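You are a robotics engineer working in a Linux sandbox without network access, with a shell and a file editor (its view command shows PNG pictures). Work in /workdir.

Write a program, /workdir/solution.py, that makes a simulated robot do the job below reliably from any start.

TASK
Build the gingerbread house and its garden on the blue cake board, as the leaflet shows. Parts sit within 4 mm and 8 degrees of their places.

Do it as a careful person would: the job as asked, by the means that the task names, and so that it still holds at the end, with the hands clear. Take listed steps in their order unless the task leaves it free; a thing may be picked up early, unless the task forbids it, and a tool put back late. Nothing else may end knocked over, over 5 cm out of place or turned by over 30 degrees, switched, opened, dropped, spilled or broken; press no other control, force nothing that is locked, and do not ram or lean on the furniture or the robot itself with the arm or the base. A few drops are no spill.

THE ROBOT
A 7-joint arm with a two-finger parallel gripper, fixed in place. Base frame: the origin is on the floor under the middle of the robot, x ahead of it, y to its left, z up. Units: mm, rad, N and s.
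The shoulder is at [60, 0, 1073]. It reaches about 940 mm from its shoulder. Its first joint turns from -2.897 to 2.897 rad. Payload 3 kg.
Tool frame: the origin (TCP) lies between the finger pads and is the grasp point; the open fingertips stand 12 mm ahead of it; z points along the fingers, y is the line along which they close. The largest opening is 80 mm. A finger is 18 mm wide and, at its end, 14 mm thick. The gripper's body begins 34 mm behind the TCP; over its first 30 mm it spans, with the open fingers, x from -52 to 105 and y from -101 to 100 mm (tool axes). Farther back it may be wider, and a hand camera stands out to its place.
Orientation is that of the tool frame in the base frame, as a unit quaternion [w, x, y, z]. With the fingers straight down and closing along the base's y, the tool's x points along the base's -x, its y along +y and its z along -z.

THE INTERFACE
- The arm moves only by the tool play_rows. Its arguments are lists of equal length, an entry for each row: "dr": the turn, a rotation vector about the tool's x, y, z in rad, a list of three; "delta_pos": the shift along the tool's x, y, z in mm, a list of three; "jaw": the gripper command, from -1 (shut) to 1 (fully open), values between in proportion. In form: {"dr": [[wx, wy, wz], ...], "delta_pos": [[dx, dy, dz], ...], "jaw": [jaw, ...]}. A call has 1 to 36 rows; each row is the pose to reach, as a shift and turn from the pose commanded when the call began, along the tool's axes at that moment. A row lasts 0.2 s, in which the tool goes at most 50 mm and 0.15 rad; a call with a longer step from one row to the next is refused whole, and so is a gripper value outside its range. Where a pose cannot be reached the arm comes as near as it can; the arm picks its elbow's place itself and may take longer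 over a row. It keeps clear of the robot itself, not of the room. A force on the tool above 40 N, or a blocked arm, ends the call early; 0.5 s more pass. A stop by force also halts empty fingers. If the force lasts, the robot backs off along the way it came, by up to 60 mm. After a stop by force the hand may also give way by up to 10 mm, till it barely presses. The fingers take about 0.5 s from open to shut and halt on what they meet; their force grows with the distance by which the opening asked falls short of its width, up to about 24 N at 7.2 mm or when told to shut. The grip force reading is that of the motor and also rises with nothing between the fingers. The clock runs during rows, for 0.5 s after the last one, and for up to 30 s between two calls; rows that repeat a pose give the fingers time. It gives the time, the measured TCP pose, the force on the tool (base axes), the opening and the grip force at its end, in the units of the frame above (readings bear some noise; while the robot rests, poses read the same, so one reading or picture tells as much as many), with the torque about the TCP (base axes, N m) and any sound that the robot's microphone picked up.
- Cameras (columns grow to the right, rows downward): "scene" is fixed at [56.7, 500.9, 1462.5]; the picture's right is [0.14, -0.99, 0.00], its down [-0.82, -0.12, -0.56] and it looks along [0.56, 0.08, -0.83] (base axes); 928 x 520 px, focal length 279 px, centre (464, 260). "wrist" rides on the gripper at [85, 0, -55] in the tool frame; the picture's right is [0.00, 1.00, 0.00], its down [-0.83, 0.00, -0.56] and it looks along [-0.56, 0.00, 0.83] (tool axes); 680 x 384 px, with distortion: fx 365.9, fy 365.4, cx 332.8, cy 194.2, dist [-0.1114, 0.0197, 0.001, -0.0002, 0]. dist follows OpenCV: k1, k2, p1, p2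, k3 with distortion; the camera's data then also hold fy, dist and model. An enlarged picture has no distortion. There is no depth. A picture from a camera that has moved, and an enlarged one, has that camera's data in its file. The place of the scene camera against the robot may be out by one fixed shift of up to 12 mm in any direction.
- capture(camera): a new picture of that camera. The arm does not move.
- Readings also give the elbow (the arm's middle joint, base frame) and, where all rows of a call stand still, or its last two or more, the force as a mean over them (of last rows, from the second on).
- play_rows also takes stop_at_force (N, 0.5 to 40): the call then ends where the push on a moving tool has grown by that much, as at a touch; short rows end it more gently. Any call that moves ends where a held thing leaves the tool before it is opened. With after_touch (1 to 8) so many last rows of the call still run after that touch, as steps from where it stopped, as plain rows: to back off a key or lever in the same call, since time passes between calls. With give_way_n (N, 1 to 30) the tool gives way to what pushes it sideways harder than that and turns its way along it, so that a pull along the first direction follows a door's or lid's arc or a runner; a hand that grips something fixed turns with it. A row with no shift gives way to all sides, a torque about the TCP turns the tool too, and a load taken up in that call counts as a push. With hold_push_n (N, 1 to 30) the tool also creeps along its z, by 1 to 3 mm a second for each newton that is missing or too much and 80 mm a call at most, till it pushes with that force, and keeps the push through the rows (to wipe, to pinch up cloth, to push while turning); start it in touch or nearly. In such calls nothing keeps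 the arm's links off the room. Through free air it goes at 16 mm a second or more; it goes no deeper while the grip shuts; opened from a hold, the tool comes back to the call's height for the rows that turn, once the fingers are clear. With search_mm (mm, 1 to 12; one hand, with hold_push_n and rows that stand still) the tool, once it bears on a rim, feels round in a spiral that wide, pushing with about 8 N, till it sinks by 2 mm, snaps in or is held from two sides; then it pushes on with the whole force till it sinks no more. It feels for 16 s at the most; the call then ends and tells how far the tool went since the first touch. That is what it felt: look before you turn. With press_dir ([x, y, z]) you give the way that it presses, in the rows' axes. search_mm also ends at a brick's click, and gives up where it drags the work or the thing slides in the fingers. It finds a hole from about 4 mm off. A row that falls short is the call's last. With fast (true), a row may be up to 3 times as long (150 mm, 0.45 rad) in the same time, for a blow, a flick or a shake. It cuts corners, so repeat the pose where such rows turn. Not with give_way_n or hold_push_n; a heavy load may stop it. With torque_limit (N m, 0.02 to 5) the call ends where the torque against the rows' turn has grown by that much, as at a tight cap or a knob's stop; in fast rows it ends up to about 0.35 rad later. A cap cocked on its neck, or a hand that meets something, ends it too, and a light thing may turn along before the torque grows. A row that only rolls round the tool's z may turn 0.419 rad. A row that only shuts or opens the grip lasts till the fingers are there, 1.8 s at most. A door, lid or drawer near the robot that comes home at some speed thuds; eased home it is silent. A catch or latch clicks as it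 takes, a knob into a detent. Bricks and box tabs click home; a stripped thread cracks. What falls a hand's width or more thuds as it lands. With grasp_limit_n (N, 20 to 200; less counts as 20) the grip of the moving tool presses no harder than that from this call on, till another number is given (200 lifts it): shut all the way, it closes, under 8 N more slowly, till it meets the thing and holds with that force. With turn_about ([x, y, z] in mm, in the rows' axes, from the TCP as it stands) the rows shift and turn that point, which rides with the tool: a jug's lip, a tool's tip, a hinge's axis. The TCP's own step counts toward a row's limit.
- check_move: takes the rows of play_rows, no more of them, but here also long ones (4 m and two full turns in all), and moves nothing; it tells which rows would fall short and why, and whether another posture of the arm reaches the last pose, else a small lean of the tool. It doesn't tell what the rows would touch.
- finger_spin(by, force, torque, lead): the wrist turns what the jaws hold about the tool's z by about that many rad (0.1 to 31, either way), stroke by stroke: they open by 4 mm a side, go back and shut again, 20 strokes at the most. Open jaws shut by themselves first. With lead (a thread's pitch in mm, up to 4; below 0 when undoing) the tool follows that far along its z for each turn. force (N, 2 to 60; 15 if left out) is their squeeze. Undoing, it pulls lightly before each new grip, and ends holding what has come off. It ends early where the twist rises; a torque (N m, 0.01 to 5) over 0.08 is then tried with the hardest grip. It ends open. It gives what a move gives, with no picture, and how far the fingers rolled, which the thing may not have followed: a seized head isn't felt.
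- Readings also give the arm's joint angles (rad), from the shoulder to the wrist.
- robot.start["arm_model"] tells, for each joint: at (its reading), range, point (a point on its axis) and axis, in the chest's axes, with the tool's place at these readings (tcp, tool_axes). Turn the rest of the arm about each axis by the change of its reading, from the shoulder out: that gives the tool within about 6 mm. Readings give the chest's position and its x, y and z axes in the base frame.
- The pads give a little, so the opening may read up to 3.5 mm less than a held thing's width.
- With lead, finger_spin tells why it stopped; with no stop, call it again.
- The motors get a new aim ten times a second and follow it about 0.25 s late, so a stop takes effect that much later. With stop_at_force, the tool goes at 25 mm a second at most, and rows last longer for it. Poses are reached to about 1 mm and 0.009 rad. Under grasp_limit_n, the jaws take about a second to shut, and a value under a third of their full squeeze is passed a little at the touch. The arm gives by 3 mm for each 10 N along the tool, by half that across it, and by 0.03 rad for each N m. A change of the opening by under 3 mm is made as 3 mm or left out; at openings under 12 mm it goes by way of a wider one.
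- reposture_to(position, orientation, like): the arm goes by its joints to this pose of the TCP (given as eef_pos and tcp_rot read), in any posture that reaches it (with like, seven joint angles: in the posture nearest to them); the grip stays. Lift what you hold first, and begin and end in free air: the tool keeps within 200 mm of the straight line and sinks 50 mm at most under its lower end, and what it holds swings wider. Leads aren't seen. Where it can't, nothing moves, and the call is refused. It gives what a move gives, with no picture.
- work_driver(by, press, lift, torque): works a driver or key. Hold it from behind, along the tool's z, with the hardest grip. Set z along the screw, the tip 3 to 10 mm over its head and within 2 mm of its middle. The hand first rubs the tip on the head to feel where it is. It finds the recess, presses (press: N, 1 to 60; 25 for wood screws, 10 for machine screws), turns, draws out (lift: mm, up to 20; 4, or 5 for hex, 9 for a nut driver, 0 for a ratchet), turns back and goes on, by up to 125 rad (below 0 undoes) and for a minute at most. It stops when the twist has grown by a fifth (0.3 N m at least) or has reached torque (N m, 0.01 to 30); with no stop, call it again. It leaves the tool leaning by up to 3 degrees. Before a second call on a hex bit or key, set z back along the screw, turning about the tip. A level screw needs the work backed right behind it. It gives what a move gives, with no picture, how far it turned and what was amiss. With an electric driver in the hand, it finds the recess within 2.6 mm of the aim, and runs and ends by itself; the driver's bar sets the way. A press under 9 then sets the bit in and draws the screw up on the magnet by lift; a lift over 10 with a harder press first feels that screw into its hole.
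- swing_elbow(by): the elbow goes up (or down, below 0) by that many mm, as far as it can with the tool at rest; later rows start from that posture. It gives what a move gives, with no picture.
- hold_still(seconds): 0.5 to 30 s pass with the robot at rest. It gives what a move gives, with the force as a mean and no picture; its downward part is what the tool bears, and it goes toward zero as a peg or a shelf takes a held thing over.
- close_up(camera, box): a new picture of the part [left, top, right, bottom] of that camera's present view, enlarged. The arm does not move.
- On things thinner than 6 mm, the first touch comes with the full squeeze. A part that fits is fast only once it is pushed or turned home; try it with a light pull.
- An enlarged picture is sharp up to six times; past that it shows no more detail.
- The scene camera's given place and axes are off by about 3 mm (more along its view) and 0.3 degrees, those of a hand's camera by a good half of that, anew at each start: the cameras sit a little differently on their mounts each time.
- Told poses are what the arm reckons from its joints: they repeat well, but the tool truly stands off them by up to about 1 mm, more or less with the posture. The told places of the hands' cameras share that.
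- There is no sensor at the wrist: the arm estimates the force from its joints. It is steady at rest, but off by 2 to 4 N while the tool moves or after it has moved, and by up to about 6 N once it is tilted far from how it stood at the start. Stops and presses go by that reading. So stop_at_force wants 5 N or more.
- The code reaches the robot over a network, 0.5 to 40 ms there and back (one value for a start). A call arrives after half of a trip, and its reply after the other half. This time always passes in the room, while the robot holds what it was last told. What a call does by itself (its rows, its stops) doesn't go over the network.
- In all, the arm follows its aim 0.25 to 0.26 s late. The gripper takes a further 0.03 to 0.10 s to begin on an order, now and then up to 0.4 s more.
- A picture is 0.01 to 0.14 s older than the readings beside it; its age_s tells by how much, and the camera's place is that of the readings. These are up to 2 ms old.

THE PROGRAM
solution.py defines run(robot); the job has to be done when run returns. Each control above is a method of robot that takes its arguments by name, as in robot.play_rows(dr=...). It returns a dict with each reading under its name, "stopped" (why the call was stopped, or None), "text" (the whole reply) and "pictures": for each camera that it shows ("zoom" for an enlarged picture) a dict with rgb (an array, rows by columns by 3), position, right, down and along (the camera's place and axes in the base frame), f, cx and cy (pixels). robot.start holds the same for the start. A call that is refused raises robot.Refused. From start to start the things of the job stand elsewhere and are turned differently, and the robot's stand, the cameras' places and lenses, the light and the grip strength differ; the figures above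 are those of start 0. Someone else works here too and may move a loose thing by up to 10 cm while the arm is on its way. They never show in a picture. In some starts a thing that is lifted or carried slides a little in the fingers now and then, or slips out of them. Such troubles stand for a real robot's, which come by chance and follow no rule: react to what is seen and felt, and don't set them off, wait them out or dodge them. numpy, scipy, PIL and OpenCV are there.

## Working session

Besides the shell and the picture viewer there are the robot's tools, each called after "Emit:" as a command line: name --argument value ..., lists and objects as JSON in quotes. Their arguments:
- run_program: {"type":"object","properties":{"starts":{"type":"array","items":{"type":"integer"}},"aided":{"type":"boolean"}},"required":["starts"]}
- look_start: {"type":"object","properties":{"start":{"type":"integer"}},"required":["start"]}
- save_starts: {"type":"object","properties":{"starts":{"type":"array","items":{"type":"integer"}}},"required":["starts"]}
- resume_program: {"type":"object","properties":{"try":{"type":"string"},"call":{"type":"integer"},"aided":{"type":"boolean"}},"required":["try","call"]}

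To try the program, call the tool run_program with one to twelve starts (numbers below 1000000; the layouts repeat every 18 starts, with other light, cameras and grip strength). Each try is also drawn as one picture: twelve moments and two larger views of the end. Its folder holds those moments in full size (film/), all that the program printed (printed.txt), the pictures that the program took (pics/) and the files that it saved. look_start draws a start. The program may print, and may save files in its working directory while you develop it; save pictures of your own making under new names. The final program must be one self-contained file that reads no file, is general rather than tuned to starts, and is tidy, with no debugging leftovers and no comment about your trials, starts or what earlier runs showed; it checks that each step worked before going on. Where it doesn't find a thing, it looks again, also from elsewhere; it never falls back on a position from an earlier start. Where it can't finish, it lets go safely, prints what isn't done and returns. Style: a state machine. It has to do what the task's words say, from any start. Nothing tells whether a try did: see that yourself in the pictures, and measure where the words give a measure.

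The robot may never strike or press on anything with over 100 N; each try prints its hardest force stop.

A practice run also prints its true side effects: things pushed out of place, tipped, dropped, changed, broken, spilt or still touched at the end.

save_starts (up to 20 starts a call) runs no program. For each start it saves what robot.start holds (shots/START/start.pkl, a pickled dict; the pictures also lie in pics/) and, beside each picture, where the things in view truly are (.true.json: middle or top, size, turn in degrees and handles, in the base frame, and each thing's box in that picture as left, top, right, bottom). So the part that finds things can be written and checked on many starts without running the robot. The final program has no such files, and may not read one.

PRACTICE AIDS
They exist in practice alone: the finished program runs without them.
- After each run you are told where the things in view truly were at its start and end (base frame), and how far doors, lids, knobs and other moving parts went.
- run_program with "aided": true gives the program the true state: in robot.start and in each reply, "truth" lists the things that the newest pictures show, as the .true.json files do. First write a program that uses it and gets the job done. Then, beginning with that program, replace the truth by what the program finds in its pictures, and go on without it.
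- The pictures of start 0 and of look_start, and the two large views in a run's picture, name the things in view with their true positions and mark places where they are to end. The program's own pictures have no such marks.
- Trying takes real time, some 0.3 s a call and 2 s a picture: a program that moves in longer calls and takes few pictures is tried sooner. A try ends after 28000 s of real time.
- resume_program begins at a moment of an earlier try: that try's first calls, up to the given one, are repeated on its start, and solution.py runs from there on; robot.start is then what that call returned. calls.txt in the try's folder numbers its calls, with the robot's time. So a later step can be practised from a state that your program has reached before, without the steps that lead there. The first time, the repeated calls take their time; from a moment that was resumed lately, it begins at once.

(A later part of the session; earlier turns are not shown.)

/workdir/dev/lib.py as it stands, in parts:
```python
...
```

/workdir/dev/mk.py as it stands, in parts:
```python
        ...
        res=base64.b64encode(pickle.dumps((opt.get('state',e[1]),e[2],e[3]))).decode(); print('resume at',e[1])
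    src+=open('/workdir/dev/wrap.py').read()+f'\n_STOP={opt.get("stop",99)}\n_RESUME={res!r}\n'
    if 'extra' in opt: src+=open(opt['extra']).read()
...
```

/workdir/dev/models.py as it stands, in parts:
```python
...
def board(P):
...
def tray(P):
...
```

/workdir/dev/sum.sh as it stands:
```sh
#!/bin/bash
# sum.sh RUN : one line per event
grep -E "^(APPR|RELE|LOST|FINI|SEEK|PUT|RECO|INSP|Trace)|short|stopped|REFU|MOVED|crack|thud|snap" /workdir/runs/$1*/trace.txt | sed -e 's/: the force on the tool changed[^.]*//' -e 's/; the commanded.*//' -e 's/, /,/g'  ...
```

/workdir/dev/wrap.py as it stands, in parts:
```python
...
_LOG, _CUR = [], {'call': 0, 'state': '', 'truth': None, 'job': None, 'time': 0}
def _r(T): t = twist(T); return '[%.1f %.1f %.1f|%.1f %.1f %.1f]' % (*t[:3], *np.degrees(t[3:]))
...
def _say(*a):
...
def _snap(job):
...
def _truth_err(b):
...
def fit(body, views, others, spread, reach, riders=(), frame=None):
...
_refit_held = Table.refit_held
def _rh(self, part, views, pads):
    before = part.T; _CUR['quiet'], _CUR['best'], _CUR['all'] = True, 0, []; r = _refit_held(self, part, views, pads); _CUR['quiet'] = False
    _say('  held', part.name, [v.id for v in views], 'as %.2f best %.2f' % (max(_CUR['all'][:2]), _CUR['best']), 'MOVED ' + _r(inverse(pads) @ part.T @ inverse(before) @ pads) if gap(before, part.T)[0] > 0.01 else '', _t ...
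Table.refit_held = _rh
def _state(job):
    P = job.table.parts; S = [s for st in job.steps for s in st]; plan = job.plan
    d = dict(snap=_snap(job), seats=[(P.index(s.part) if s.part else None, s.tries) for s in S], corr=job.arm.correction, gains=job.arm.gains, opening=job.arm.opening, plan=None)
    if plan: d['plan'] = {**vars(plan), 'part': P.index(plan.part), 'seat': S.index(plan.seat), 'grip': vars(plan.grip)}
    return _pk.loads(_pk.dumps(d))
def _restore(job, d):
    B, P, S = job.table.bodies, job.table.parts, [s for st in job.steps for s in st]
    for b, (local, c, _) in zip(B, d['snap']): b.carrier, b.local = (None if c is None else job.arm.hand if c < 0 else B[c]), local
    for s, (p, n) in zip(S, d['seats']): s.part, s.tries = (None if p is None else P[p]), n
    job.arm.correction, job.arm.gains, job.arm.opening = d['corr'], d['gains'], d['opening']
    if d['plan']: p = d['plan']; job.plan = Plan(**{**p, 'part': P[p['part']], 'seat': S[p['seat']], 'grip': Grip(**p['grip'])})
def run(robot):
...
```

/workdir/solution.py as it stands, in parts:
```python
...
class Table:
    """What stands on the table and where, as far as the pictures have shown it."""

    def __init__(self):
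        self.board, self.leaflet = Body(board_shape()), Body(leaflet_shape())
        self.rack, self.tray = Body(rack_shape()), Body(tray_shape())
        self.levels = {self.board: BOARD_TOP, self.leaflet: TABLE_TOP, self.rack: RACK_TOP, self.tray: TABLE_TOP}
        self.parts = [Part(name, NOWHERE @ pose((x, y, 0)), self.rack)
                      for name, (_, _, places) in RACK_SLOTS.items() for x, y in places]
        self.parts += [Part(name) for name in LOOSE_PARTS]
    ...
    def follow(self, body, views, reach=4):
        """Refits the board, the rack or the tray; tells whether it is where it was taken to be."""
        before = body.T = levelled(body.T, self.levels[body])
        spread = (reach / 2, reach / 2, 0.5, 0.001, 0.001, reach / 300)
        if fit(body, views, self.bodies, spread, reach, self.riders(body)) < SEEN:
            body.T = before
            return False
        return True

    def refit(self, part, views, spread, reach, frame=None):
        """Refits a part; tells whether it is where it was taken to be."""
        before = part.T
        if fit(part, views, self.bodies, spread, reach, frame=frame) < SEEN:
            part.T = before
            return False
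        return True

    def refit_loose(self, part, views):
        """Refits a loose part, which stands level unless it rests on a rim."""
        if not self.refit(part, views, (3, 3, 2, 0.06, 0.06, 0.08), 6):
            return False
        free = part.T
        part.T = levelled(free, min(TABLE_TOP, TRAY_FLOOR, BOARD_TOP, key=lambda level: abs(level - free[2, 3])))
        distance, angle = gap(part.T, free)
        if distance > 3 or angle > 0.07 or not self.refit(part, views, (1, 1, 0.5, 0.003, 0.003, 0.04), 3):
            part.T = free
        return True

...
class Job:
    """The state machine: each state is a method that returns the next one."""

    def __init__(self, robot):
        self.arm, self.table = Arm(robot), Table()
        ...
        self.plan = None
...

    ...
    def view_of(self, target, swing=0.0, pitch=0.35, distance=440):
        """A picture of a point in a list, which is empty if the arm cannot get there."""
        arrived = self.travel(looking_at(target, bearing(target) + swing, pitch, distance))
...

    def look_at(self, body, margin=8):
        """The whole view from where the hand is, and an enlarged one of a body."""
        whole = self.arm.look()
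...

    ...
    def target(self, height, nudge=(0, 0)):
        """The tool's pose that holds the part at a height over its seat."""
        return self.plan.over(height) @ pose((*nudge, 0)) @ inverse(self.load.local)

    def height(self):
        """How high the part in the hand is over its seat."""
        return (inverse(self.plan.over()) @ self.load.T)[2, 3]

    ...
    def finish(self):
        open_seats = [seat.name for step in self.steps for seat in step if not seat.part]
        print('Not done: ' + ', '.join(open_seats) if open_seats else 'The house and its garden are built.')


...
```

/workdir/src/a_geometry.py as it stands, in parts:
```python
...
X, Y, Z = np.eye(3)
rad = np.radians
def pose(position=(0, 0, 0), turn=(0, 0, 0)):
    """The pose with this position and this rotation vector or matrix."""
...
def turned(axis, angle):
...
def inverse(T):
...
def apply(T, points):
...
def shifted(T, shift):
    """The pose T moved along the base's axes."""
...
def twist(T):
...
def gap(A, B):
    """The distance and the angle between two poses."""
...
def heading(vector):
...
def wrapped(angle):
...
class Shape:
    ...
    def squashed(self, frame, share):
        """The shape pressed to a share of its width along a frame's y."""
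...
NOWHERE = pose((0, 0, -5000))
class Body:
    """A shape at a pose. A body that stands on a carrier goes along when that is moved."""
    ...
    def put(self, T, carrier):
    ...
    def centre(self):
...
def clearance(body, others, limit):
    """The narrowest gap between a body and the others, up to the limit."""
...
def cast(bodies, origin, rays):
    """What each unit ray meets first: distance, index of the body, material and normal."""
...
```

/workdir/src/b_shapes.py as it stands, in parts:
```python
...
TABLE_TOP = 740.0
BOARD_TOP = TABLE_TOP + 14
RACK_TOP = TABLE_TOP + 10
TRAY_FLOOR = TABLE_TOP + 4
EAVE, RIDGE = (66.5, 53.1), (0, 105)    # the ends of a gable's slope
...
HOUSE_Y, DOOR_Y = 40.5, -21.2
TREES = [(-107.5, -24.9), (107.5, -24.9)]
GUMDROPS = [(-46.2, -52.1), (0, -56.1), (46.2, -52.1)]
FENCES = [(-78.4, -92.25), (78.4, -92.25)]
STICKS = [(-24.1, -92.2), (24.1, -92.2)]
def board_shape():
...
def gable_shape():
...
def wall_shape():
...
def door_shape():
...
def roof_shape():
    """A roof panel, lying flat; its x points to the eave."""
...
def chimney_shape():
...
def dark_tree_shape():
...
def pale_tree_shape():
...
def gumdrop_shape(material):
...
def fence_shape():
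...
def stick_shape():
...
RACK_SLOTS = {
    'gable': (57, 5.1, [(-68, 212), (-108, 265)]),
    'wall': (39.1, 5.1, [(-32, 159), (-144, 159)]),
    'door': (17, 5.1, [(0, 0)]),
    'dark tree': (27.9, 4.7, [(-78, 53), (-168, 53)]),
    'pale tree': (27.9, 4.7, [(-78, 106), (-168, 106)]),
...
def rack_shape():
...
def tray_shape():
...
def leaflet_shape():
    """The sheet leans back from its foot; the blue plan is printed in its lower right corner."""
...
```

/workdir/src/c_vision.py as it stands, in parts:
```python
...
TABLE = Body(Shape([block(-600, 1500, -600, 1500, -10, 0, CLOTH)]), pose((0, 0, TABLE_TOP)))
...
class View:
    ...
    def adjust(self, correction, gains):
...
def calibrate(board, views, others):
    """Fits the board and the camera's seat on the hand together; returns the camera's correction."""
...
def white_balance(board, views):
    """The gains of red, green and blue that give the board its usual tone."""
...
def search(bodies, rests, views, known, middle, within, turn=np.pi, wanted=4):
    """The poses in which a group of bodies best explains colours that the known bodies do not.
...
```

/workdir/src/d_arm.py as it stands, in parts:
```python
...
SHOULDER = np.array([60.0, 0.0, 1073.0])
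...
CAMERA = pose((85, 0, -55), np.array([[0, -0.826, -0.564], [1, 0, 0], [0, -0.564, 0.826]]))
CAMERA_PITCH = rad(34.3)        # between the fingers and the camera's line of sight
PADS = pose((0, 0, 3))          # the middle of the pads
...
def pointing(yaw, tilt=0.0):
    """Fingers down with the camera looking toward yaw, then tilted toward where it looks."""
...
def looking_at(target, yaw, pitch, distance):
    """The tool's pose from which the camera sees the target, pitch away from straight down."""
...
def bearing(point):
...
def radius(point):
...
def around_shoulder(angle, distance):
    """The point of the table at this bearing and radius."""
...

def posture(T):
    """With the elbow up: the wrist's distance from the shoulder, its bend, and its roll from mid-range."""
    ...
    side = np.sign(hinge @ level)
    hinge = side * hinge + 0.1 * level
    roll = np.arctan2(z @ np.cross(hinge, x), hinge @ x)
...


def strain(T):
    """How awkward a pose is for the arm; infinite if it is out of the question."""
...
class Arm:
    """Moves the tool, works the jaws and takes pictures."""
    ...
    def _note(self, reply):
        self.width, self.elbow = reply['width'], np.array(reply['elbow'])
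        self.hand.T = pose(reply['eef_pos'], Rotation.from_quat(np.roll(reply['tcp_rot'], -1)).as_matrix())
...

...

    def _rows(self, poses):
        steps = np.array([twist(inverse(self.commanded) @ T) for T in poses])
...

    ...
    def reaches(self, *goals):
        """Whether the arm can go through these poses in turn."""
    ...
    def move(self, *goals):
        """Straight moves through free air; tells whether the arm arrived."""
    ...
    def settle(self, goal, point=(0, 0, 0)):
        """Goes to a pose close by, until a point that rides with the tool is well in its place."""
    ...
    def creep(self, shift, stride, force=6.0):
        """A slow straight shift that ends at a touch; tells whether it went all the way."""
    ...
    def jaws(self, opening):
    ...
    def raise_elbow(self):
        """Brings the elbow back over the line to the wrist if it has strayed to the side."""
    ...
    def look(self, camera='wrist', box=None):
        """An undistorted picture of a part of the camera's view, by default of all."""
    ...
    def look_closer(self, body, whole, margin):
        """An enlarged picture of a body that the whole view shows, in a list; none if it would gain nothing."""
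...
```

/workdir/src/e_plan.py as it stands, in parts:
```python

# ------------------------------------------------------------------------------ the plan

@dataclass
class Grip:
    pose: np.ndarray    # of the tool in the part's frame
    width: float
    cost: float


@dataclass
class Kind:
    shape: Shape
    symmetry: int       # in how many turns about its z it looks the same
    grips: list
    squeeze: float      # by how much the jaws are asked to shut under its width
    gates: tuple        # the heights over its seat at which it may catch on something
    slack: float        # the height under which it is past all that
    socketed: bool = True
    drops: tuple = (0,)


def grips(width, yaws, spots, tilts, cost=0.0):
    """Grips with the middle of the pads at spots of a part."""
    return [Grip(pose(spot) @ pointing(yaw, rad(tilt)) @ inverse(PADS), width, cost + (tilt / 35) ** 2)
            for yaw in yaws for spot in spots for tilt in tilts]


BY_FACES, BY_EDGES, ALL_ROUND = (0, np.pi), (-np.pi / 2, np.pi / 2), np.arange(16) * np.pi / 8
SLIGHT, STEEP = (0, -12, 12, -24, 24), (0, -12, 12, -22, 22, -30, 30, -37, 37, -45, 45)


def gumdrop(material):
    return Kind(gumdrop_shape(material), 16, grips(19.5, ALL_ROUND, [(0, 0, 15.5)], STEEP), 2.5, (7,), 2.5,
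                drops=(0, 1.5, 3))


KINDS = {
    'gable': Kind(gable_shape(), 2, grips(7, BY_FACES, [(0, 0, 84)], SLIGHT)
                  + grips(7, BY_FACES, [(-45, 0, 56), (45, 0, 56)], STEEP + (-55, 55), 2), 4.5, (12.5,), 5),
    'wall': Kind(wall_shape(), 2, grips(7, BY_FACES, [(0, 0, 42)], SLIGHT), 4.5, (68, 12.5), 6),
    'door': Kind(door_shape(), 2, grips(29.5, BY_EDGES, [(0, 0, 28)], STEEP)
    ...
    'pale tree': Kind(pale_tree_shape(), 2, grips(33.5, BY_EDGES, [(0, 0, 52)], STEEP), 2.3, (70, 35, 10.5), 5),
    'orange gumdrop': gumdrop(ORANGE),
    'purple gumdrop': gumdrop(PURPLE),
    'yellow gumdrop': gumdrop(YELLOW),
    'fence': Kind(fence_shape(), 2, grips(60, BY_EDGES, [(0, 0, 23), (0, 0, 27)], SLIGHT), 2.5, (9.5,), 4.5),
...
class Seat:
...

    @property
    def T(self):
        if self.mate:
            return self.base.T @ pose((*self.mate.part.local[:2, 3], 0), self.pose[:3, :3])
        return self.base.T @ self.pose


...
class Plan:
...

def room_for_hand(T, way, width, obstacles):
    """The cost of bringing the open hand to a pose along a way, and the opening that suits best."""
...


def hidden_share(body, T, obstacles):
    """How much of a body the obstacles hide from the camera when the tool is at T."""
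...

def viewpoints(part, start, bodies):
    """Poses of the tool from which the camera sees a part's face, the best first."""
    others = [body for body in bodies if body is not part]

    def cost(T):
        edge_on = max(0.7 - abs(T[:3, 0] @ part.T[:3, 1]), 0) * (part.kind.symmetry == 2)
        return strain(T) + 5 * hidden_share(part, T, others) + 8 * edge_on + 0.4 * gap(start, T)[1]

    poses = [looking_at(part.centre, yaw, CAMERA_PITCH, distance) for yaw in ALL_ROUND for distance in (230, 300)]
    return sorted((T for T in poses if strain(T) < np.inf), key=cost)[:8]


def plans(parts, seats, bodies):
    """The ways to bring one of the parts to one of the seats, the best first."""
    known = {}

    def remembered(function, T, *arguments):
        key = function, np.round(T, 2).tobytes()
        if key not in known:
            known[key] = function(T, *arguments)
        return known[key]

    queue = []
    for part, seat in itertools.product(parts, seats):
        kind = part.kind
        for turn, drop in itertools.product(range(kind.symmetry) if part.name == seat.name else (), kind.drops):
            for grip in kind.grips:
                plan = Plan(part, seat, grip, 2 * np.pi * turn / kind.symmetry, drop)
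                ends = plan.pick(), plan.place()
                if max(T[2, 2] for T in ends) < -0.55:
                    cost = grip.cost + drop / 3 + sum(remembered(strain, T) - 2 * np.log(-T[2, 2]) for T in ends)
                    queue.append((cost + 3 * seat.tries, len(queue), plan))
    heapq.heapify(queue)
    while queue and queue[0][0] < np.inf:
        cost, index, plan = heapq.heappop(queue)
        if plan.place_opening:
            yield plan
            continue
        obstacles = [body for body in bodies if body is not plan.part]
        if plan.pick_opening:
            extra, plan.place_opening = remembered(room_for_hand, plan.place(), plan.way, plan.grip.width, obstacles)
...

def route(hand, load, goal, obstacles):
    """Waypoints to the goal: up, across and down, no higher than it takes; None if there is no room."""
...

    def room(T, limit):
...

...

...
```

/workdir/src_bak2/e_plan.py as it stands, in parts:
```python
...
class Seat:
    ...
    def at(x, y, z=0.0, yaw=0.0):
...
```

```bash
cd /workdir; python3 - <<'E'
def sub(p,a,b):
    s=open(p).read(); assert s.count(a)==1,(p,a,s.count(a)); open(p,'w').write(s.replace(a,b))
P='src/e_plan.py'; D='src/d_arm.py'
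sub(D,"side * hinge + 0.1 * level","side * hinge + 0.6 * level")
sub(D,"self.width, self.elbow = reply['width'], np.array(reply['elbow'])","self.width, self.grip_force, self.elbow = reply['width'], reply['grasp_force'], np.array(reply['elbow'])")
sub(D,"""    def _rows(self, poses):""","""    @property
    def holding(self):
        return self.grip_force > 1 and self.width > self.opening + 0.3

    def _rows(self, poses):""")
s=open(P).read(); a=s.index("def room_for_hand"); b=s.index("def viewpoints"); c=s.index("def route")
head='''
# ------------------------------------------------------------------------------ the plan

@dataclass(eq=False)
class Grip:
    pose: np.ndarray    # of the tool in the part's frame
    width: float
    cost: float
    squash: float       # to what share of its width the pads press the part


@dataclass
class Kind:
    shape: Shape
    symmetry: int       # in how many turns about its z it looks the same
    grips: list
    squeeze: float      # by how much the jaws are asked to shut under its width
    face: tuple = (0, 1, 0)     # the side from which it is seen best
    rock: float = 0.003         # how far it may rock from pad to pad
    drops: tuple = (0,)         # how far over its seat it may be let go


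def grips(width, yaws, spots, tilts, cost=0.0, squash=1.0):
    """Grips with the middle of the pads at spots of a part."""
    return [Grip(pose(spot) @ pointing(yaw, rad(tilt)) @ inverse(PADS), width, cost + (tilt / 35) ** 2, squash)
            for yaw in yaws for spot in spots for tilt in tilts]


BY_FACES, BY_EDGES, ALL_ROUND = (0, np.pi), (-np.pi / 2, np.pi / 2), np.arange(16) * np.pi / 8
SLIGHT, STEEP = (0, -12, 12, -24, 24), (0, -12, 12, -22, 22, -30, 30, -37, 37, -45, 45)


def gumdrop(material):
    holds = grips(19.5, ALL_ROUND, [(0, 0, 15.5)], STEEP) + grips(19.5, ALL_ROUND, [(0, 0, 18)], STEEP, 0.7)
    return Kind(gumdrop_shape(material), 16, holds, 2.7, face=(0, 0, 0), drops=(0, 2, 4))


def tree(shape):
    """Trees are too thin to be pinched by their faces, so they hang by the tips of a tier."""
    return Kind(shape, 2, grips(33.5, BY_EDGES, [(0, 0, 51)], STEEP), 2.5, rock=0.03)


KINDS = {
    'gable': Kind(gable_shape(), 2, grips(7, BY_FACES, [(0, 0, 84)], SLIGHT, squash=0.9)
                  + grips(7, BY_FACES, [(-45, 0, 56), (45, 0, 56)], STEEP + (-55, 55), 2, 0.9), 4.2),
    'wall': Kind(wall_shape(), 2, grips(7, BY_FACES, [(0, 0, 42)], SLIGHT, squash=0.9), 4.2),
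    'door': Kind(door_shape(), 2, grips(29.5, BY_EDGES, [(0, 0, 28)], STEEP)
                 + grips(29.5, BY_EDGES, [(0, -4, 33), (0, 4, 33)], STEEP, 1), 3.3),
    'roof': Kind(roof_shape(), 1, grips(28, BY_FACES, [(8.3, 0, 18)], (0,), squash=0.945)
                 + grips(28, BY_FACES, [(8.3, 0, 20.5)], STEEP[1:], squash=0.945)
                 + grips(25, BY_EDGES, [(8.3, 0, 20.5)], STEEP, 0.5, 0.86), 3.2, face=(0, 0, 1)),
    'chimney': Kind(chimney_shape(), 2, grips(26, BY_FACES, [(0, 0, 32)], STEEP)
                    + grips(28, BY_EDGES, [(0, 0, 35)], STEEP, 1), 2.6),
    'dark tree': tree(dark_tree_shape()),
    'pale tree': tree(pale_tree_shape()),
    'orange gumdrop': gumdrop(ORANGE),
    'purple gumdrop': gumdrop(PURPLE),
    'yellow gumdrop': gumdrop(YELLOW),
    'fence': Kind(fence_shape(), 2, grips(60, BY_EDGES, [(0, 0, 23), (0, 0, 27)], SLIGHT), 2.5),
    'candy stick': Kind(stick_shape(), 16, grips(12, ALL_ROUND, [(0, 0, 42)], SLIGHT), 3.2, face=(0, 0, 0)),
}


class Part(Body):
    def __init__(self, name, T=NOWHERE, carrier=None):
        self.name, self.kind = name, KINDS[name]
        super().__init__(self.kind.shape, T, carrier)


@dataclass
class Gate:
    """A stretch of the way into a seat on which a part may catch, as heights over the seat."""
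    top: float
    passed: float
    swivel: float = 0.0     # the part goes through it turned by this much, to be narrower


@dataclass(eq=False)
class Seat:
    """A part's place on a base, and the way from which it comes in, in its own frame."""
    name: str
    base: Body
    pose: np.ndarray
    gates: list
    rim: bool = True        # whether the last gate is a socket with a level rim
    way: tuple = (0, 0, 1)
    mate: 'Seat' = None     # the seat of the part that it slots into
    part: Part = None
    tries: int = 0

    @property
    def T(self):
        if self.mate:
            return self.base.T @ pose((*self.mate.part.local[:2, 3], 0), self.pose[:3, :3])
        return self.base.T @ self.pose

    def has(self, part):
        """Whether the part sits here, well within what the leaflet allows."""
        kind, local = part.kind, inverse(self.T) @ part.T
        spin = 0 if kind.symmetry > 2 else wrapped(heading(local[:3, 0]) * kind.symmetry) / kind.symmetry
        return (part.name == self.name and np.linalg.norm(part.centre - apply(self.T, kind.shape.centre)) < 2.8
                and np.hypot(np.arccos(min(local[2, 2], 1)), spin) < rad(5.5))


def leaflet_steps(board):
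    def seat(name, place, *gates, yaw=0.0, z=0.0, **more):
        return Seat(name, board, pose((*place, z), Z * yaw), list(gates), **more)

    across, sides = np.pi / 2, (-1, 1)
    pitch = np.arctan2(RIDGE[1] - EAVE[1], EAVE[0])
    on_slope = pose((EAVE[0], 0, EAVE[1]), Y * pitch) @ pose((-42.7, 0, 0))
    dark_trees = [seat('dark tree', place, Gate(10.5, 4.5), yaw=across) for place in TREES]
    return [
        [seat('gable', (0, HOUSE_Y + side * 42.1), Gate(12.5, 3.5)) for side in sides],
        [seat('wall', (side * 51.75, HOUSE_Y), Gate(82, 52, rad(30)), Gate(12.5, 4.5), yaw=across) for side in sides],
        [seat('door', (0, DOOR_Y), Gate(9.5, 4.5))],
        [Seat('roof', board, pose(Y * HOUSE_Y, Z * yaw) @ on_slope, [Gate(10, 2.5)], rim=False, way=(-0.15, 0, 1))
         for yaw in (0, np.pi)],
        [seat('chimney', (0, HOUSE_Y), Gate(10, 2.5), z=99.3, rim=False)],
        dark_trees,
        [seat('pale tree', place, Gate(70, 65), Gate(35, 30), Gate(10.5, 4.5), rim=False, mate=mate)
         for place, mate in zip(TREES, dark_trees)],
        [seat(colour + ' gumdrop', place, Gate(7, 2.5), rim=False)
         for colour, place in zip(('orange', 'purple', 'yellow'), GUMDROPS)],
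        [seat('fence', place, Gate(9.5, 4.5)) for place in FENCES],
        [seat('candy stick', place, Gate(15.5, 6)) for place in STICKS],
    ]


@dataclass
class Plan:
    part: Part
    seat: Seat
    grip: Grip
    turn: float         # of the part on its seat, one of those in which it looks the same
    drop: float
    pick_opening: float = 0.0
    place_opening: float = 0.0

    @property
    def depth(self):
        """How far the fingertips reach down past the part's top."""
        return apply(self.part.T, self.part.shape.corners)[:, 2].max() - self.pick()[2, 3] + 15

    @property
    def way(self):
        return self.seat.T[:3, :3] @ self.seat.way

    @property
    def seated(self):
        return self.seat.T @ turned(Z, self.turn)

    def pick(self, height=0.0):
        return shifted(self.part.T @ self.grip.pose, Z * height)

    def over(self, height=0.0):
        """The part's pose at a height over the place where it is let go."""
        return shifted(self.seated, self.way * (self.drop + height))

    def place(self, height=0.0):
        return self.over(height) @ self.grip.pose

    def hidden(self, height, bodies):
        """How much of the part the others hide from the camera at a height over its seat."""
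        others = [body for body in bodies if body is not self.part]
        return hidden_share(Body(self.part.shape, self.over(height)), self.place(height), others)


'''
mid='''def viewpoints(part, start, bodies):
    """Poses of the tool from which the camera sees a part's face, the best first."""
    others, face = [body for body in bodies if body is not part], part.T[:3, :3] @ part.kind.face

    def cost(T):
        edge_on = max(0.8 - abs((T @ CAMERA)[:3, 2] @ face), 0)
        return strain(T) + 5 * hidden_share(part, T, others) + 10 * edge_on + 0.4 * gap(start, T)[1]

    poses = [looking_at(part.centre, yaw, CAMERA_PITCH, distance) for yaw in ALL_ROUND for distance in (230, 300)]
    return sorted((T for T in poses if strain(T) < np.inf), key=cost)[:10]


def plans(parts, seats, bodies, held=None):
    """The ways to bring one of the parts to one of the seats, the best first; held is the grip, if it has one."""
    known = {}

    def remembered(function, T, *arguments):
        key = function, (np.round(T, 2) + 0).tobytes()
        if key not in known:
            known[key] = function(T, *arguments)
        return known[key]

    queue = []
    for part, seat in itertools.product(parts, seats):
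        kind = part.kind
        turns = np.arange(kind.symmetry) * 2 * np.pi / kind.symmetry if part.name == seat.name else ()
        for turn, drop, grip in itertools.product(turns, kind.drops, [held] if held else kind.grips):
            plan = Plan(part, seat, grip, turn, drop, grip.width if held else 0)
            ends = [plan.place()] if held else [plan.place(), plan.pick()]
            if max(T[2, 2] for T in ends) < -0.55:
                cost = grip.cost + drop / 3 + sum(remembered(strain, T) - 2 * np.log(-T[2, 2]) for T in ends)
                queue.append((cost + 3 * seat.tries, len(queue), plan))
    heapq.heapify(queue)
    while queue and queue[0][0] < np.inf:
        cost, index, plan = heapq.heappop(queue)
        if plan.place_opening:
            yield plan
            continue
        obstacles = [body for body in bodies if body is not plan.part]
        if plan.pick_opening:
            extra, plan.place_opening = remembered(room_for_hand, plan.place(), plan.way, plan.grip.width, obstacles)
            if extra < np.inf:
                extra += 6 * plan.hidden(plan.seat.gates[-1].top + 3, bodies)
        else:
            extra, plan.pick_opening = remembered(room_for_hand, plan.pick(), Z, plan.grip.width, obstacles)
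        heapq.heappush(queue, (cost + extra, index, plan))


'''
open(P,'w').write(head+s[a:b]+mid+s[c:])
E
cat > src/f_table.py <<'E'

# ------------------------------------------------------------------------------ the table

LOOSE_PARTS = ('roof', 'roof', 'chimney', 'orange gumdrop', 'purple gumdrop', 'yellow gumdrop')
SEEN = 0.42     # the support from which a fit is believed

# How far a body's pose may be off, as twists in its own frame.
FLAT = (8, 8, 0, 0, 0, 0.08)
SNUG = (1, 1, 0.2, 0.008, 0.003, 0.02)
FREE = (4, 4, 4, 0.1, 0.1, 0.1)


def levelled(T, height):
    return pose((*T[:2, 3], height), Z * heading(T[:3, 0]))


def lying(shape, turn, level):
    """The pose at the origin in which a shape, so turned, rests on a level."""
    return pose((0, 0, level - apply(turn, shape.corners)[:, 2].min())) @ turn


class Table:
    """What stands on the table and where, as far as the pictures have shown it."""

    def __init__(self):
        self.board, self.leaflet = Body(board_shape()), Body(leaflet_shape())
        self.rack, self.tray = Body(rack_shape()), Body(tray_shape())
        self.levels = {self.board: BOARD_TOP, self.leaflet: TABLE_TOP, self.rack: RACK_TOP, self.tray: TABLE_TOP}
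        self.slots = [Seat(name, self.rack, pose((x, y, 0)), [Gate(11, 4.5)])
                      for name, (_, _, places) in RACK_SLOTS.items() for x, y in places]
        self.parts = [Part(slot.name, slot.T, self.rack) for slot in self.slots] + [Part(name) for name in LOOSE_PARTS]
        self.bodies = [TABLE, *self.levels, *self.parts]

    def riders(self, body):
        return [part for part in self.parts if part.carrier is body]

    def others(self, body):
        return [other for other in self.bodies if other is not body]

    def under(self, point):
        """The board or the rack, if the point is over one of them."""
        bases = [self.board, self.rack]
        return [*bases, None][cast(bases, point + Z * 50, -Z[None])[1][0]]

    def free_to_lift(self, part):
        above = [other for other in self.parts if other is not part]
        return all(clearance(Body(part.shape, shifted(part.T, Z * height)), above, 1) > -2 for height in (8, 20))

    def parking(self, part):
        """Free places where a part can stand for a while: slots of the rack, or the tray's floor."""
        seats = [slot for slot in self.slots if slot.name == part.name] or [
            Seat(part.name, TABLE, inverse(TABLE.T) @ self.tray.T @ pose((x, y, 4), Z * yaw), [Gate(10, 2)], rim=False)
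            for x in (-30, 30) for y in (-80, 0, 80) for yaw in ALL_ROUND[::4] if yaw < 2 * np.pi / part.kind.symmetry]
        others = [other for other in self.parts if other is not part]
        return [seat for seat in seats if seat.T[2, 3] > 0 and clearance(Body(part.shape, seat.T), others, 9) > 8]

    def locate(self, body, views, middle, within):
        """Searches the views for an upright body within a distance of a point; tells whether it is there."""
        group = [body, *self.riders(body)]
        known = [other for other in self.bodies if other not in group]
        rest, turn = pose((0, 0, self.levels.get(body, TABLE_TOP + 2))), np.pi
        if body is self.leaflet:
            rest, turn = rest @ turned(Z, bearing(middle) - np.pi / 2), 0.7
        spread = FLAT if body in self.levels else (5, 5, 2, 0, 0, 0.1)
        found = [(0, body.T)]
        for merit, body.T in search(group, [rest], views, known, middle, within, turn):
            support = fit(body, views, known, spread, np.clip(body.shape.radius / 7, 6, 20), group[1:])
            if support > SEEN:
                found.append((support * merit, body.T))
        body.T = max(found, key=lambda pair: pair[0])[1]
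        return len(found) > 1

    def sightings(self, part, views, middle, within):
        """Poses in which a part may stand or lie within a distance of a point."""
        turns = [np.eye(4), turned(X, np.pi / 2), turned(X, np.pi)]
        rests = [lying(part.shape, turn, level) for turn in turns for level in (TABLE_TOP + 2, RACK_TOP + 2, 763)]
        return [T for _, T in search([part], rests, views, self.others(part), middle, within, wanted=6)]

    def identify(self, part, views, guesses):
        """Puts a part where the views bear out one of the guesses best; tells whether they bear out any."""
        found = [(SEEN, part.T)]
        for guess in guesses:
            for spread, reach, credit in ((SNUG, 3, 0.05), (FREE, 9, 0)):
                part.T = guess
                found.append((fit(part, views, self.bodies, spread, reach) + credit, part.T))
        support, T = max(found, key=lambda pair: pair[0])
        part.put(T, self.under(apply(T, part.shape.centre)))
        return support > SEEN

    def follow(self, body, views, reach=4):
        """Refits the board, the rack or the tray; tells whether it is where it was taken to be."""
        before = body.T = levelled(body.T, self.levels[body])
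        spread = (reach / 2, reach / 2, 0.5, 0.001, 0.001, reach / 300)
        if fit(body, views, self.bodies, spread, reach, self.riders(body)) < SEEN:
            body.T = before
            return False
        return True

    def refit(self, part, views, spread, reach):
        """Refits a part; tells whether it is where it was taken to be."""
        before = part.T
        if fit(part, views, self.bodies, spread, reach) < SEEN:
            part.T = before
            return False
        return True

    def refit_loose(self, part, views):
        """Refits a loose part, which stands level unless it rests on a rim."""
        if not self.refit(part, views, (3, 3, 2, 0.06, 0.06, 0.08), 6):
            return False
        free = part.T
        part.T = levelled(free, min(TABLE_TOP, TRAY_FLOOR, key=lambda level: abs(level - free[2, 3])))
        distance, angle = gap(part.T, free)
        if distance > 3 or angle > 0.07 or not self.refit(part, views, (1, 1, 0.5, 0.003, 0.003, 0.04), 3):
            part.T = free
        return True

    def refit_held(self, part, squash, views, pads):
        """Refits the part in the fingers if it has clearly slid or swung between the pads."""
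        shape = part.shape.squashed(inverse(part.T) @ pads, squash)

        def attempt(slide, spread):
            body = Body(shape, shifted(part.T, -Z * slide))
            return fit(body, views, self.others(part), spread, 4, frame=pads), body.T

        as_held, _ = attempt(0, (0.05, 0.1, 0.05, 0.0005, 0.0005, 0.0005))
        swung = (0.5, 0.25, 1.5, part.kind.rock, 0.03, 0.004)
        support, T = max((attempt(slide, swung) for slide in (0, -4, 4, 8, 12)),
                         key=lambda found: found[0] - 0.004 * gap(part.T, found[1])[0])
        if support > max(as_held + 0.06, 0.6):
            part.T = T
E
cat > src/g_job.py <<'E'

# ------------------------------------------------------------------------------ the job

HOVER = 70.0        # over a grip, for the look before and after
MOST_TRIES = 6      # for each seat
NUDGES = [(0, 0), (0, 0), *[(r * np.cos(a), r * np.sin(a)) for r in (0.8, 1.6) for a in np.arange(5) * 2.5 + r]]


class Job:
    """The state machine: each state is a method that returns the next one."""

    def __init__(self, robot):
        self.arm, self.table = Arm(robot), Table()
        self.steps = leaflet_steps(self.table.board)
        self.plan = None
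        self.views = []         # pictures that the next state goes on with
        self.guesses = []       # where a part that went missing may be
        self.gates = []         # those that the part in the hand has still to pass
        self.attempts = 0       # at the first of them
        self.board_searches = 0

    def run(self):
        state = self.find_board
        while state:
            state = state()

    # -- helpers

    @property
    def seats(self):
        return [seat for step in self.steps for seat in step]

    @property
    def open_seats(self):
        """The free seats of the first step that is not done."""
        return next(filter(None, ([seat for seat in step if not seat.part] for step in self.steps)), [])

    @property
    def load(self):
        return next(iter(self.table.riders(self.arm.hand)), None)

    def follow_route(self, goal):
        path = route(self.arm.hand, self.load, goal, self.table.bodies)
        if not (path and self.arm.reaches(*path) and self.arm.move(*path)):
            return False
        self.arm.raise_elbow()
        return True

    def travel(self, goal):
        """Goes to a pose round everything that is known, if need be by way of an easy pose; tells whether it arrived."""
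        if self.follow_route(goal):
            return True
        easy = easy_pose(bearing(self.arm.T[:3, 3]))
        return ((self.arm.holding or not self.load) and self.arm.reaches(easy, goal)
                and self.follow_route(easy) and self.follow_route(goal))

    def view_of(self, target, swing=0.0, pitch=0.35, distance=440):
        """A picture of a point in a list, which is empty if the arm cannot get there."""
        arrived = self.travel(looking_at(target, bearing(target) + swing, pitch, distance))
        return [self.arm.look()] if arrived else []

    def look_at(self, body, margin=8):
        """The whole view from where the hand is, and an enlarged one of a body."""
        whole = self.arm.look()
        return [whole, *self.arm.look_closer(body, whole, margin)]

    def first_workable(self, candidates):
        for plan in itertools.islice(candidates, 60):
            fetch = [] if self.load else [plan.pick(HOVER), plan.pick(), plan.pick(HOVER)]
            if self.arm.reaches(easy_pose(bearing(plan.part.centre)), *fetch, plan.place(HOVER), plan.place()):
                return plan
        return None

    def detours(self, parts, seats):
        """Plans that park a part where it can be taken anew with a grip that suits its seat."""
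        for part in parts:
            for place in self.table.parking(part):
                parked = Part(part.name, place.T)
                if not place.has(part) and self.first_workable(plans([parked], seats, self.table.others(part))):
                    yield from itertools.islice(plans([part], [place], self.table.bodies), 12)

    # -- states that find things

    def find_board(self):
        arm, table = self.arm, self.table
        self.board_searches += 1
        table.locate(table.board, [arm.look('scene')], SHOULDER, 1200)
        arm.move(shifted(arm.T, Z * max(1100 - arm.T[2, 3], 0)))
        guesses = [table.board.centre] * table.board.found
        guesses += [around_shoulder(angle, 580) for angle in bearing(arm.T[:3, 3]) + np.arange(0, -3, -0.6)]
        for guess in guesses:
            self.views = self.view_of(guess)
            if self.views and table.locate(table.board, self.views, guess, 600):
                arm.gains = arm.gains * white_balance(table.board, self.views)
                self.views[0].adjust(arm.correction, arm.gains)
                return self.find_leaflet
        return self.finish

    def find_leaflet(self):
        table, middle = self.table, self.table.board.centre
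        behind = around_shoulder(bearing(middle), radius(middle) + 220) + Z * 130
        for swing in (0, 0.4, -0.4):
            if table.locate(table.leaflet, self.views + self.view_of(behind, swing, 1.0, 480), middle, 450):
                break
        return self.calibrate_camera

    def calibrate_camera(self):
        arm, table = self.arm, self.table
        close = [view for swing, pitch in ((1.1, 0.6), (0, 0.1), (-1.1, 0.6))
                 for view in self.view_of(table.board.centre, swing, pitch, 260)]
        if fit(table.board, self.views + close, table.bodies, FLAT, 10) < 0.6 * SEEN:
            return self.find_board if self.board_searches < 3 else self.finish
        arm.correction = calibrate(table.board, self.views + close, table.bodies)
        return self.survey

    def survey(self):
        """Looks to both sides of the board for whatever has not been found."""
        table, middle = self.table, self.table.board.centre
        for swing, farther in ((0.6, 0), (0.9, 0), (0.4, 150), (0.3, -150)):
            missing = [body for body in (table.rack, *table.riders(None), table.tray) if not body.found]
            if not missing:
                break
            for side in (-1, 1):
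                self.views += self.view_of(around_shoulder(bearing(middle) + side * swing, radius(middle) + farther))
            for body in missing:
                if not table.locate(body, self.views, middle, 600) and self.plan and body in table.parts:
                    table.identify(body, self.views, table.sightings(body, self.views, middle, 600))
        return self.choose

    def seek(self):
        """Looks from three sides for a part that is not where it was taken to be."""
        table, part = self.table, self.plan.part
        middle = np.r_[part.centre[:2], RACK_TOP + 20]
        views = [view for swing in (0, 1.1, -1.1) for view in self.view_of(middle, swing, 0.5, 330)]
        for body in (table.board, table.rack, table.tray):
            if np.linalg.norm(body.centre - middle) < 220 and not table.follow(body, views, 6):
                table.locate(body, views, body.centre, 350)
        guesses = [part.T, *self.guesses, *table.sightings(part, views, middle, 220)]
        if not table.identify(part, views, guesses):
            part.put(NOWHERE, None)
        for seat in self.open_seats:
            if seat.has(part):
                seat.part = part
        self.guesses = []
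        return self.choose

    # -- states that fetch a part

    def choose(self):
        table, seats = self.table, [seat for seat in self.open_seats if seat.tries < MOST_TRIES]
        if not seats:
            return self.finish
        used = [seat.part for seat in self.seats]
        parts = [part for part in table.parts if part not in used and part.name in [seat.name for seat in seats]]
        ready = [part for part in parts if part.found and table.free_to_lift(part)]
        plan = self.first_workable(plans(ready, seats, table.bodies)) or self.first_workable(self.detours(ready, seats))
        if plan:
            self.plan = plan
            (plan.seat if plan.seat in seats else seats[0]).tries += 1
            return self.approach
        if all(part.found for part in parts):
            return self.finish
        for seat in seats:
            seat.tries += MOST_TRIES // 2
        self.views = []
        return self.survey

    def approach(self):
        arm, table, plan, part = self.arm, self.table, self.plan, self.plan.part
        arm.jaws(plan.pick_opening)
        if not self.travel(plan.pick(HOVER)):
            return self.choose
        expected, self.views = part.T, self.look_at(part)
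        if part.carrier:
            seen = table.follow(part.carrier, self.views, 6) and table.refit(part, self.views, SNUG, 3)
        else:
            seen = table.refit_loose(part, self.views)
        if not seen:
            return self.seek
        return self.grasp if gap(part.T, expected)[0] < 8 else self.choose

    def grasp(self):
        arm, table, plan, part = self.arm, self.table, self.plan, self.plan.part
        height = plan.depth + 8
        arm.move(plan.pick(height))
        views = self.look_at(part)
        if not table.refit(part, views, np.multiply(SNUG, 0.6), 2.5):
            return self.seek
        arm.settle(plan.pick(height))
        if arm.creep(-Z * height, 3):
            arm.settle(plan.pick())
            arm.jaws(plan.grip.width - part.kind.squeeze)
            if arm.holding and arm.width < plan.grip.width + 3:
                self.guesses = [part.T]
                # The pads centre and square the part; its other errors stay.
                error = twist(inverse(plan.pick()) @ arm.T) * [1, 0, 1, 0, 1, 0]
                part.put(arm.T @ inverse(plan.grip.pose @ pose(error[:3], error[3:])), arm.hand)
                return self.lift
            arm.jaws(plan.pick_opening)
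        arm.creep(Z * height, 4, 8)
        return self.seek

    def lift(self):
        arm = self.arm
        for height, stride in ((16, 3), (25, 5)):
            arm.creep(Z * height, stride, 10)
            if not arm.holding:
                return self.lost
        return self.carry

    def lost(self):
        """The part has slipped out of the fingers."""
        arm, plan, part = self.arm, self.plan, self.plan.part
        self.guesses.append(plan.seated)
        fallen = shifted(part.T, Z * (RACK_TOP - part.T[2, 3]))
        part.put(min(fallen, *self.guesses, key=lambda T: gap(T, fallen)[0] + 30 * (T is fallen)), None)
        arm.jaws(plan.pick_opening)
        arm.creep(Z * 50, 5, 10)
        return self.seek

    # -- states that set a part in

    def target(self, height, nudge=(0, 0), swivel=0.0):
        """The tool's pose that holds the part at a height over its seat."""
        return self.plan.over(height) @ pose((*nudge, 0), Z * swivel) @ inverse(self.load.local)

    def height(self):
        """How high the part in the hand is over its seat."""
        return (inverse(self.plan.over()) @ self.load.T)[2, 3]

    def go_to_height(self, height):
        if abs(height - self.height()) > 1:
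            self.arm.creep(self.plan.way * (height - self.height()), 4, 9)

    def lookout(self):
        """The height from which the part in the hand and its seat are first looked at."""
        heights = self.plan.seat.gates[0].top + np.arange(25, 101, 15)
        return next((height for height in heights if self.plan.hidden(height, self.table.bodies) < 0.25), heights[0])

    def easiest(self, *poses):
        """Of poses of the tool, the one that suits the arm best and leaves the hand the most room."""
        obstacles = self.table.others(self.load)
        return min(poses, key=lambda T: strain(T) - clearance(Body(self.arm.hand.shape, T), obstacles, 10))

    def entry(self, height, nudge=(0, 0)):
        """The target for the next gate, turned as that asks, the way that is nearest."""
        poses = [self.target(height, nudge, side * self.gates[0].swivel) for side in (-1, 1)]
        return min(poses, key=lambda T: gap(T, self.arm.T)[1])

    def watch(self):
        """Refits the part in the hand and its seat to fresh pictures; tells whether the seat's base was seen."""
        arm, table, part, seat = self.arm, self.table, self.load, self.plan.seat
        views = self.look_at(part, 14)
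        table.refit_held(part, self.plan.grip.squash, views, arm.T @ PADS)
        seen = seat.base is TABLE or table.follow(seat.base, views[:1])
        if seat.mate:
            table.refit(seat.mate.part, views, (0.3, 0.5, 0.1, 0.003, 0.002, 0.005), 2.5)
        return seen

    def sound(self):
        """Sets the part down on its socket's rim, to square it and to feel how far it hangs from the fingers."""
        rim, part = self.gates[0].top, self.load
        self.go_to_height(rim + 16)
        self.arm.settle(self.easiest(self.target(rim + 16, (0, 5)), self.target(rim + 16, (0, -5))))
        if not self.arm.creep(self.plan.way * -20, 1.5, 7):
            part.T = shifted(part.T, Z * (rim + 0.5 - self.height()))
        self.go_to_height(rim + 5)

    def carry(self):
        table, seat = self.table, self.plan.seat
        self.gates, self.attempts = list(seat.gates), 0
        for looked_again in (False, True):
            height, swivel = self.lookout(), self.gates[0].swivel
            arrived = self.travel(self.easiest(self.target(height, swivel=swivel), self.target(height, swivel=-swivel)))
            if not self.arm.holding:
                return self.lost
            if not arrived:
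                return self.put_back
            if self.watch() or looked_again:
                break
            views = self.view_of(seat.base.centre) + self.view_of(seat.base.centre, 0.8)
            if not (table.follow(seat.base, views, 8) or table.locate(seat.base, views, seat.base.centre, 350)):
                return self.put_back
        return self.insert

    def insert(self):
        arm, plan, gate = self.arm, self.plan, self.gates[0]
        self.go_to_height(gate.top + 3)
        self.watch()
        self.go_to_height(gate.top + 3)
        arm.settle(self.entry(gate.top + 3, NUDGES[self.attempts]), self.load.local[:3, 3])
        goal = gate.passed - 2.5 if self.gates[1:] else 0 if plan.drop else -2
        arm.creep(plan.way * (goal - self.height()), 1.5, 9)
        if not arm.holding:
            return self.lost
        self.watch()
        if self.height() > gate.passed:
            return self.back_off
        self.gates, self.attempts = self.gates[1:], 0
        if not self.gates:
            return self.release
        arm.settle(self.target(self.height()))
        return self.insert

    def back_off(self):
        """The part has stopped short: it has caught on something, or hangs lower than it was taken to."""
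        seat = self.plan.seat
        self.attempts += 1
        if self.attempts == len(NUDGES):
            self.go_to_height(seat.gates[0].top + 15)
            return self.put_back
        if seat.rim and not self.gates[1:] and self.attempts % 4 == 1:
            self.sound()
        if self.gates[0] is seat.gates[0]:
            self.go_to_height(self.lookout())
            self.watch()
        return self.insert if self.arm.holding else self.lost

    def put_back(self):
        """Finds a place to park the part in the hand."""
        table, plan = self.table, self.plan
        if not self.arm.holding:
            return self.lost
        if plan.seat not in self.seats:
            return self.set_down
        parking = self.first_workable(plans([plan.part], table.parking(plan.part), table.bodies, plan.grip))
        if not parking:
            return self.set_down
        self.plan = parking
        return self.carry

    def set_down(self):
        """Lowers the part until it rests on whatever is under it, and lets go."""
        arm, plan, part = self.arm, self.plan, self.plan.part
        arm.creep(Z * (TABLE_TOP - 3 - apply(part.T, part.shape.corners)[:, 2].min()), 4, 7)
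        arm.jaws(plan.grip.width + 9)
        part.put(part.T, None)
        arm.creep(Z * (plan.depth + 12), 4, 8)
        return self.seek

    def release(self):
        arm, plan = self.arm, self.plan
        arm.jaws(plan.place_opening)
        plan.part.put(plan.seated, None if plan.seat.base is TABLE else plan.seat.base)
        self.guesses = []
        arm.creep(plan.way * (plan.depth + 12), 4, 8)
        return self.check if plan.seat in self.seats else self.choose

    def check(self):
        """Looks whether the part sits in its place now that it is let go."""
        arm, table, plan, part = self.arm, self.table, self.plan, self.plan.part
        if any(map(self.travel, viewpoints(part, arm.T, table.bodies))):
            views = self.look_at(part)
            table.follow(table.board, views)
            if table.identify(part, views, [plan.seated]) and plan.seat.has(part):
                plan.seat.part = part
                return self.choose
        self.guesses = [plan.seated]
        return self.seek

    def finish(self):
        self.travel(easy_pose(bearing(self.arm.T[:3, 3])))
        undone = [seat.name for seat in self.seats if not seat.part]
        print('Not done: ' + ', '.join(undone) if undone else 'The house and its garden are built.')


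def run(robot):
    Job(robot).run()
E
python3 - <<'E'
def sub(p,a,b):
    s=open(p).read(); assert s.count(a)==1,(p,a,s.count(a)); open(p,'w').write(s.replace(a,b))
sub('/workdir/src/d_arm.py','''def posture(T):''','''def easy_pose(angle):
    """A pose high over the table at this bearing, with every joint well within its range."""
    return shifted(pointing(angle - 0.75 * np.pi), around_shoulder(angle, 470) + Z * 270)


def posture(T):''')
W='/workdir/dev/wrap.py'
sub(W,"def _rh(self, part, views, pads):","def _rh(self, part, squash, views, pads):")
sub(W,"r = _refit_held(self, part, views, pads)","r = _refit_held(self, part, squash, views, pads)")
sub(W,"max(_CUR['all'][:2])","_CUR['all'][0]")
sub(W,"'seat': S.index(plan.seat), 'grip'","'seat': S.index(plan.seat) if plan.seat in S else 0, 'grip'")
sub(W,"def _state(job):",'''_identify = Table.identify
def _id2(self, part, views, guesses):
    _CUR['quiet'], _CUR['best'], _CUR['all'] = True, 0, []; ok = _identify(self, part, views, guesses); _CUR['quiet'] = False
    seat = _CUR['job'].plan.seated
    _say('  ident', part.name, [v.id for v in views], ok, np.round(_CUR['all'], 2).tolist(), _r(inverse(seat) @ part.T) if gap(seat, part.T)[0] < 20 else 'at' + _r(part.T), _truth_err(part))
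    _LOG.append(('fit', part.name, self.bodies.index(part), [v.id for v in views], _CUR['best'], part.T, None, 0, None, _snap(_CUR['job']))); return ok
Table.identify = _id2
def _state(job):''')
sub(W,"    if d['plan']: p = d['plan']","    job.gates = list(S[d['plan']['seat']].gates) if d['plan'] else []\n    if d['plan']: p = d['plan']")
E
cd dev; python3 -c "
from lib import *
for a in (0,1,-1): print(np.round(posture(easy_pose(a)),2), np.round(posture(shifted(pointing(a+0.75*np.pi),easy_pose(a)[:3,3])),2))"; python3 -c "import pyflakes" ; cd ..; python3 dev/mk.py dev
```

```text
[411.87   0.91  -3.14] [411.87   0.91  -1.57]
[411.87   0.91  -3.14] [411.87   0.91  -1.57]
[411.87   0.91  -3.14] [411.87   0.91  -1.57]
1859 linesTraceback (most recent call last):
  File "<string>", line 1, in <module>
    import pyflakes
ModuleNotFoundError: No module named 'pyflakes'
```

```bash
cd /workdir; sed -i 's/pointing(angle - 0.75 \* np.pi)/pointing(angle + np.pi \/ 4)/' src/d_arm.py; sed -i 's/\^(APPR|RELE|LOST|FINI|SEEK|PUT|RECO|INSP|Trace)/^(APPR|LOST|FINI|SEEK|PUT|BACK|SET_|SURV|INSP|Trace)|ident/' dev/sum.sh; python3 dev/mk.py dev
```

```text
1859 lines
```

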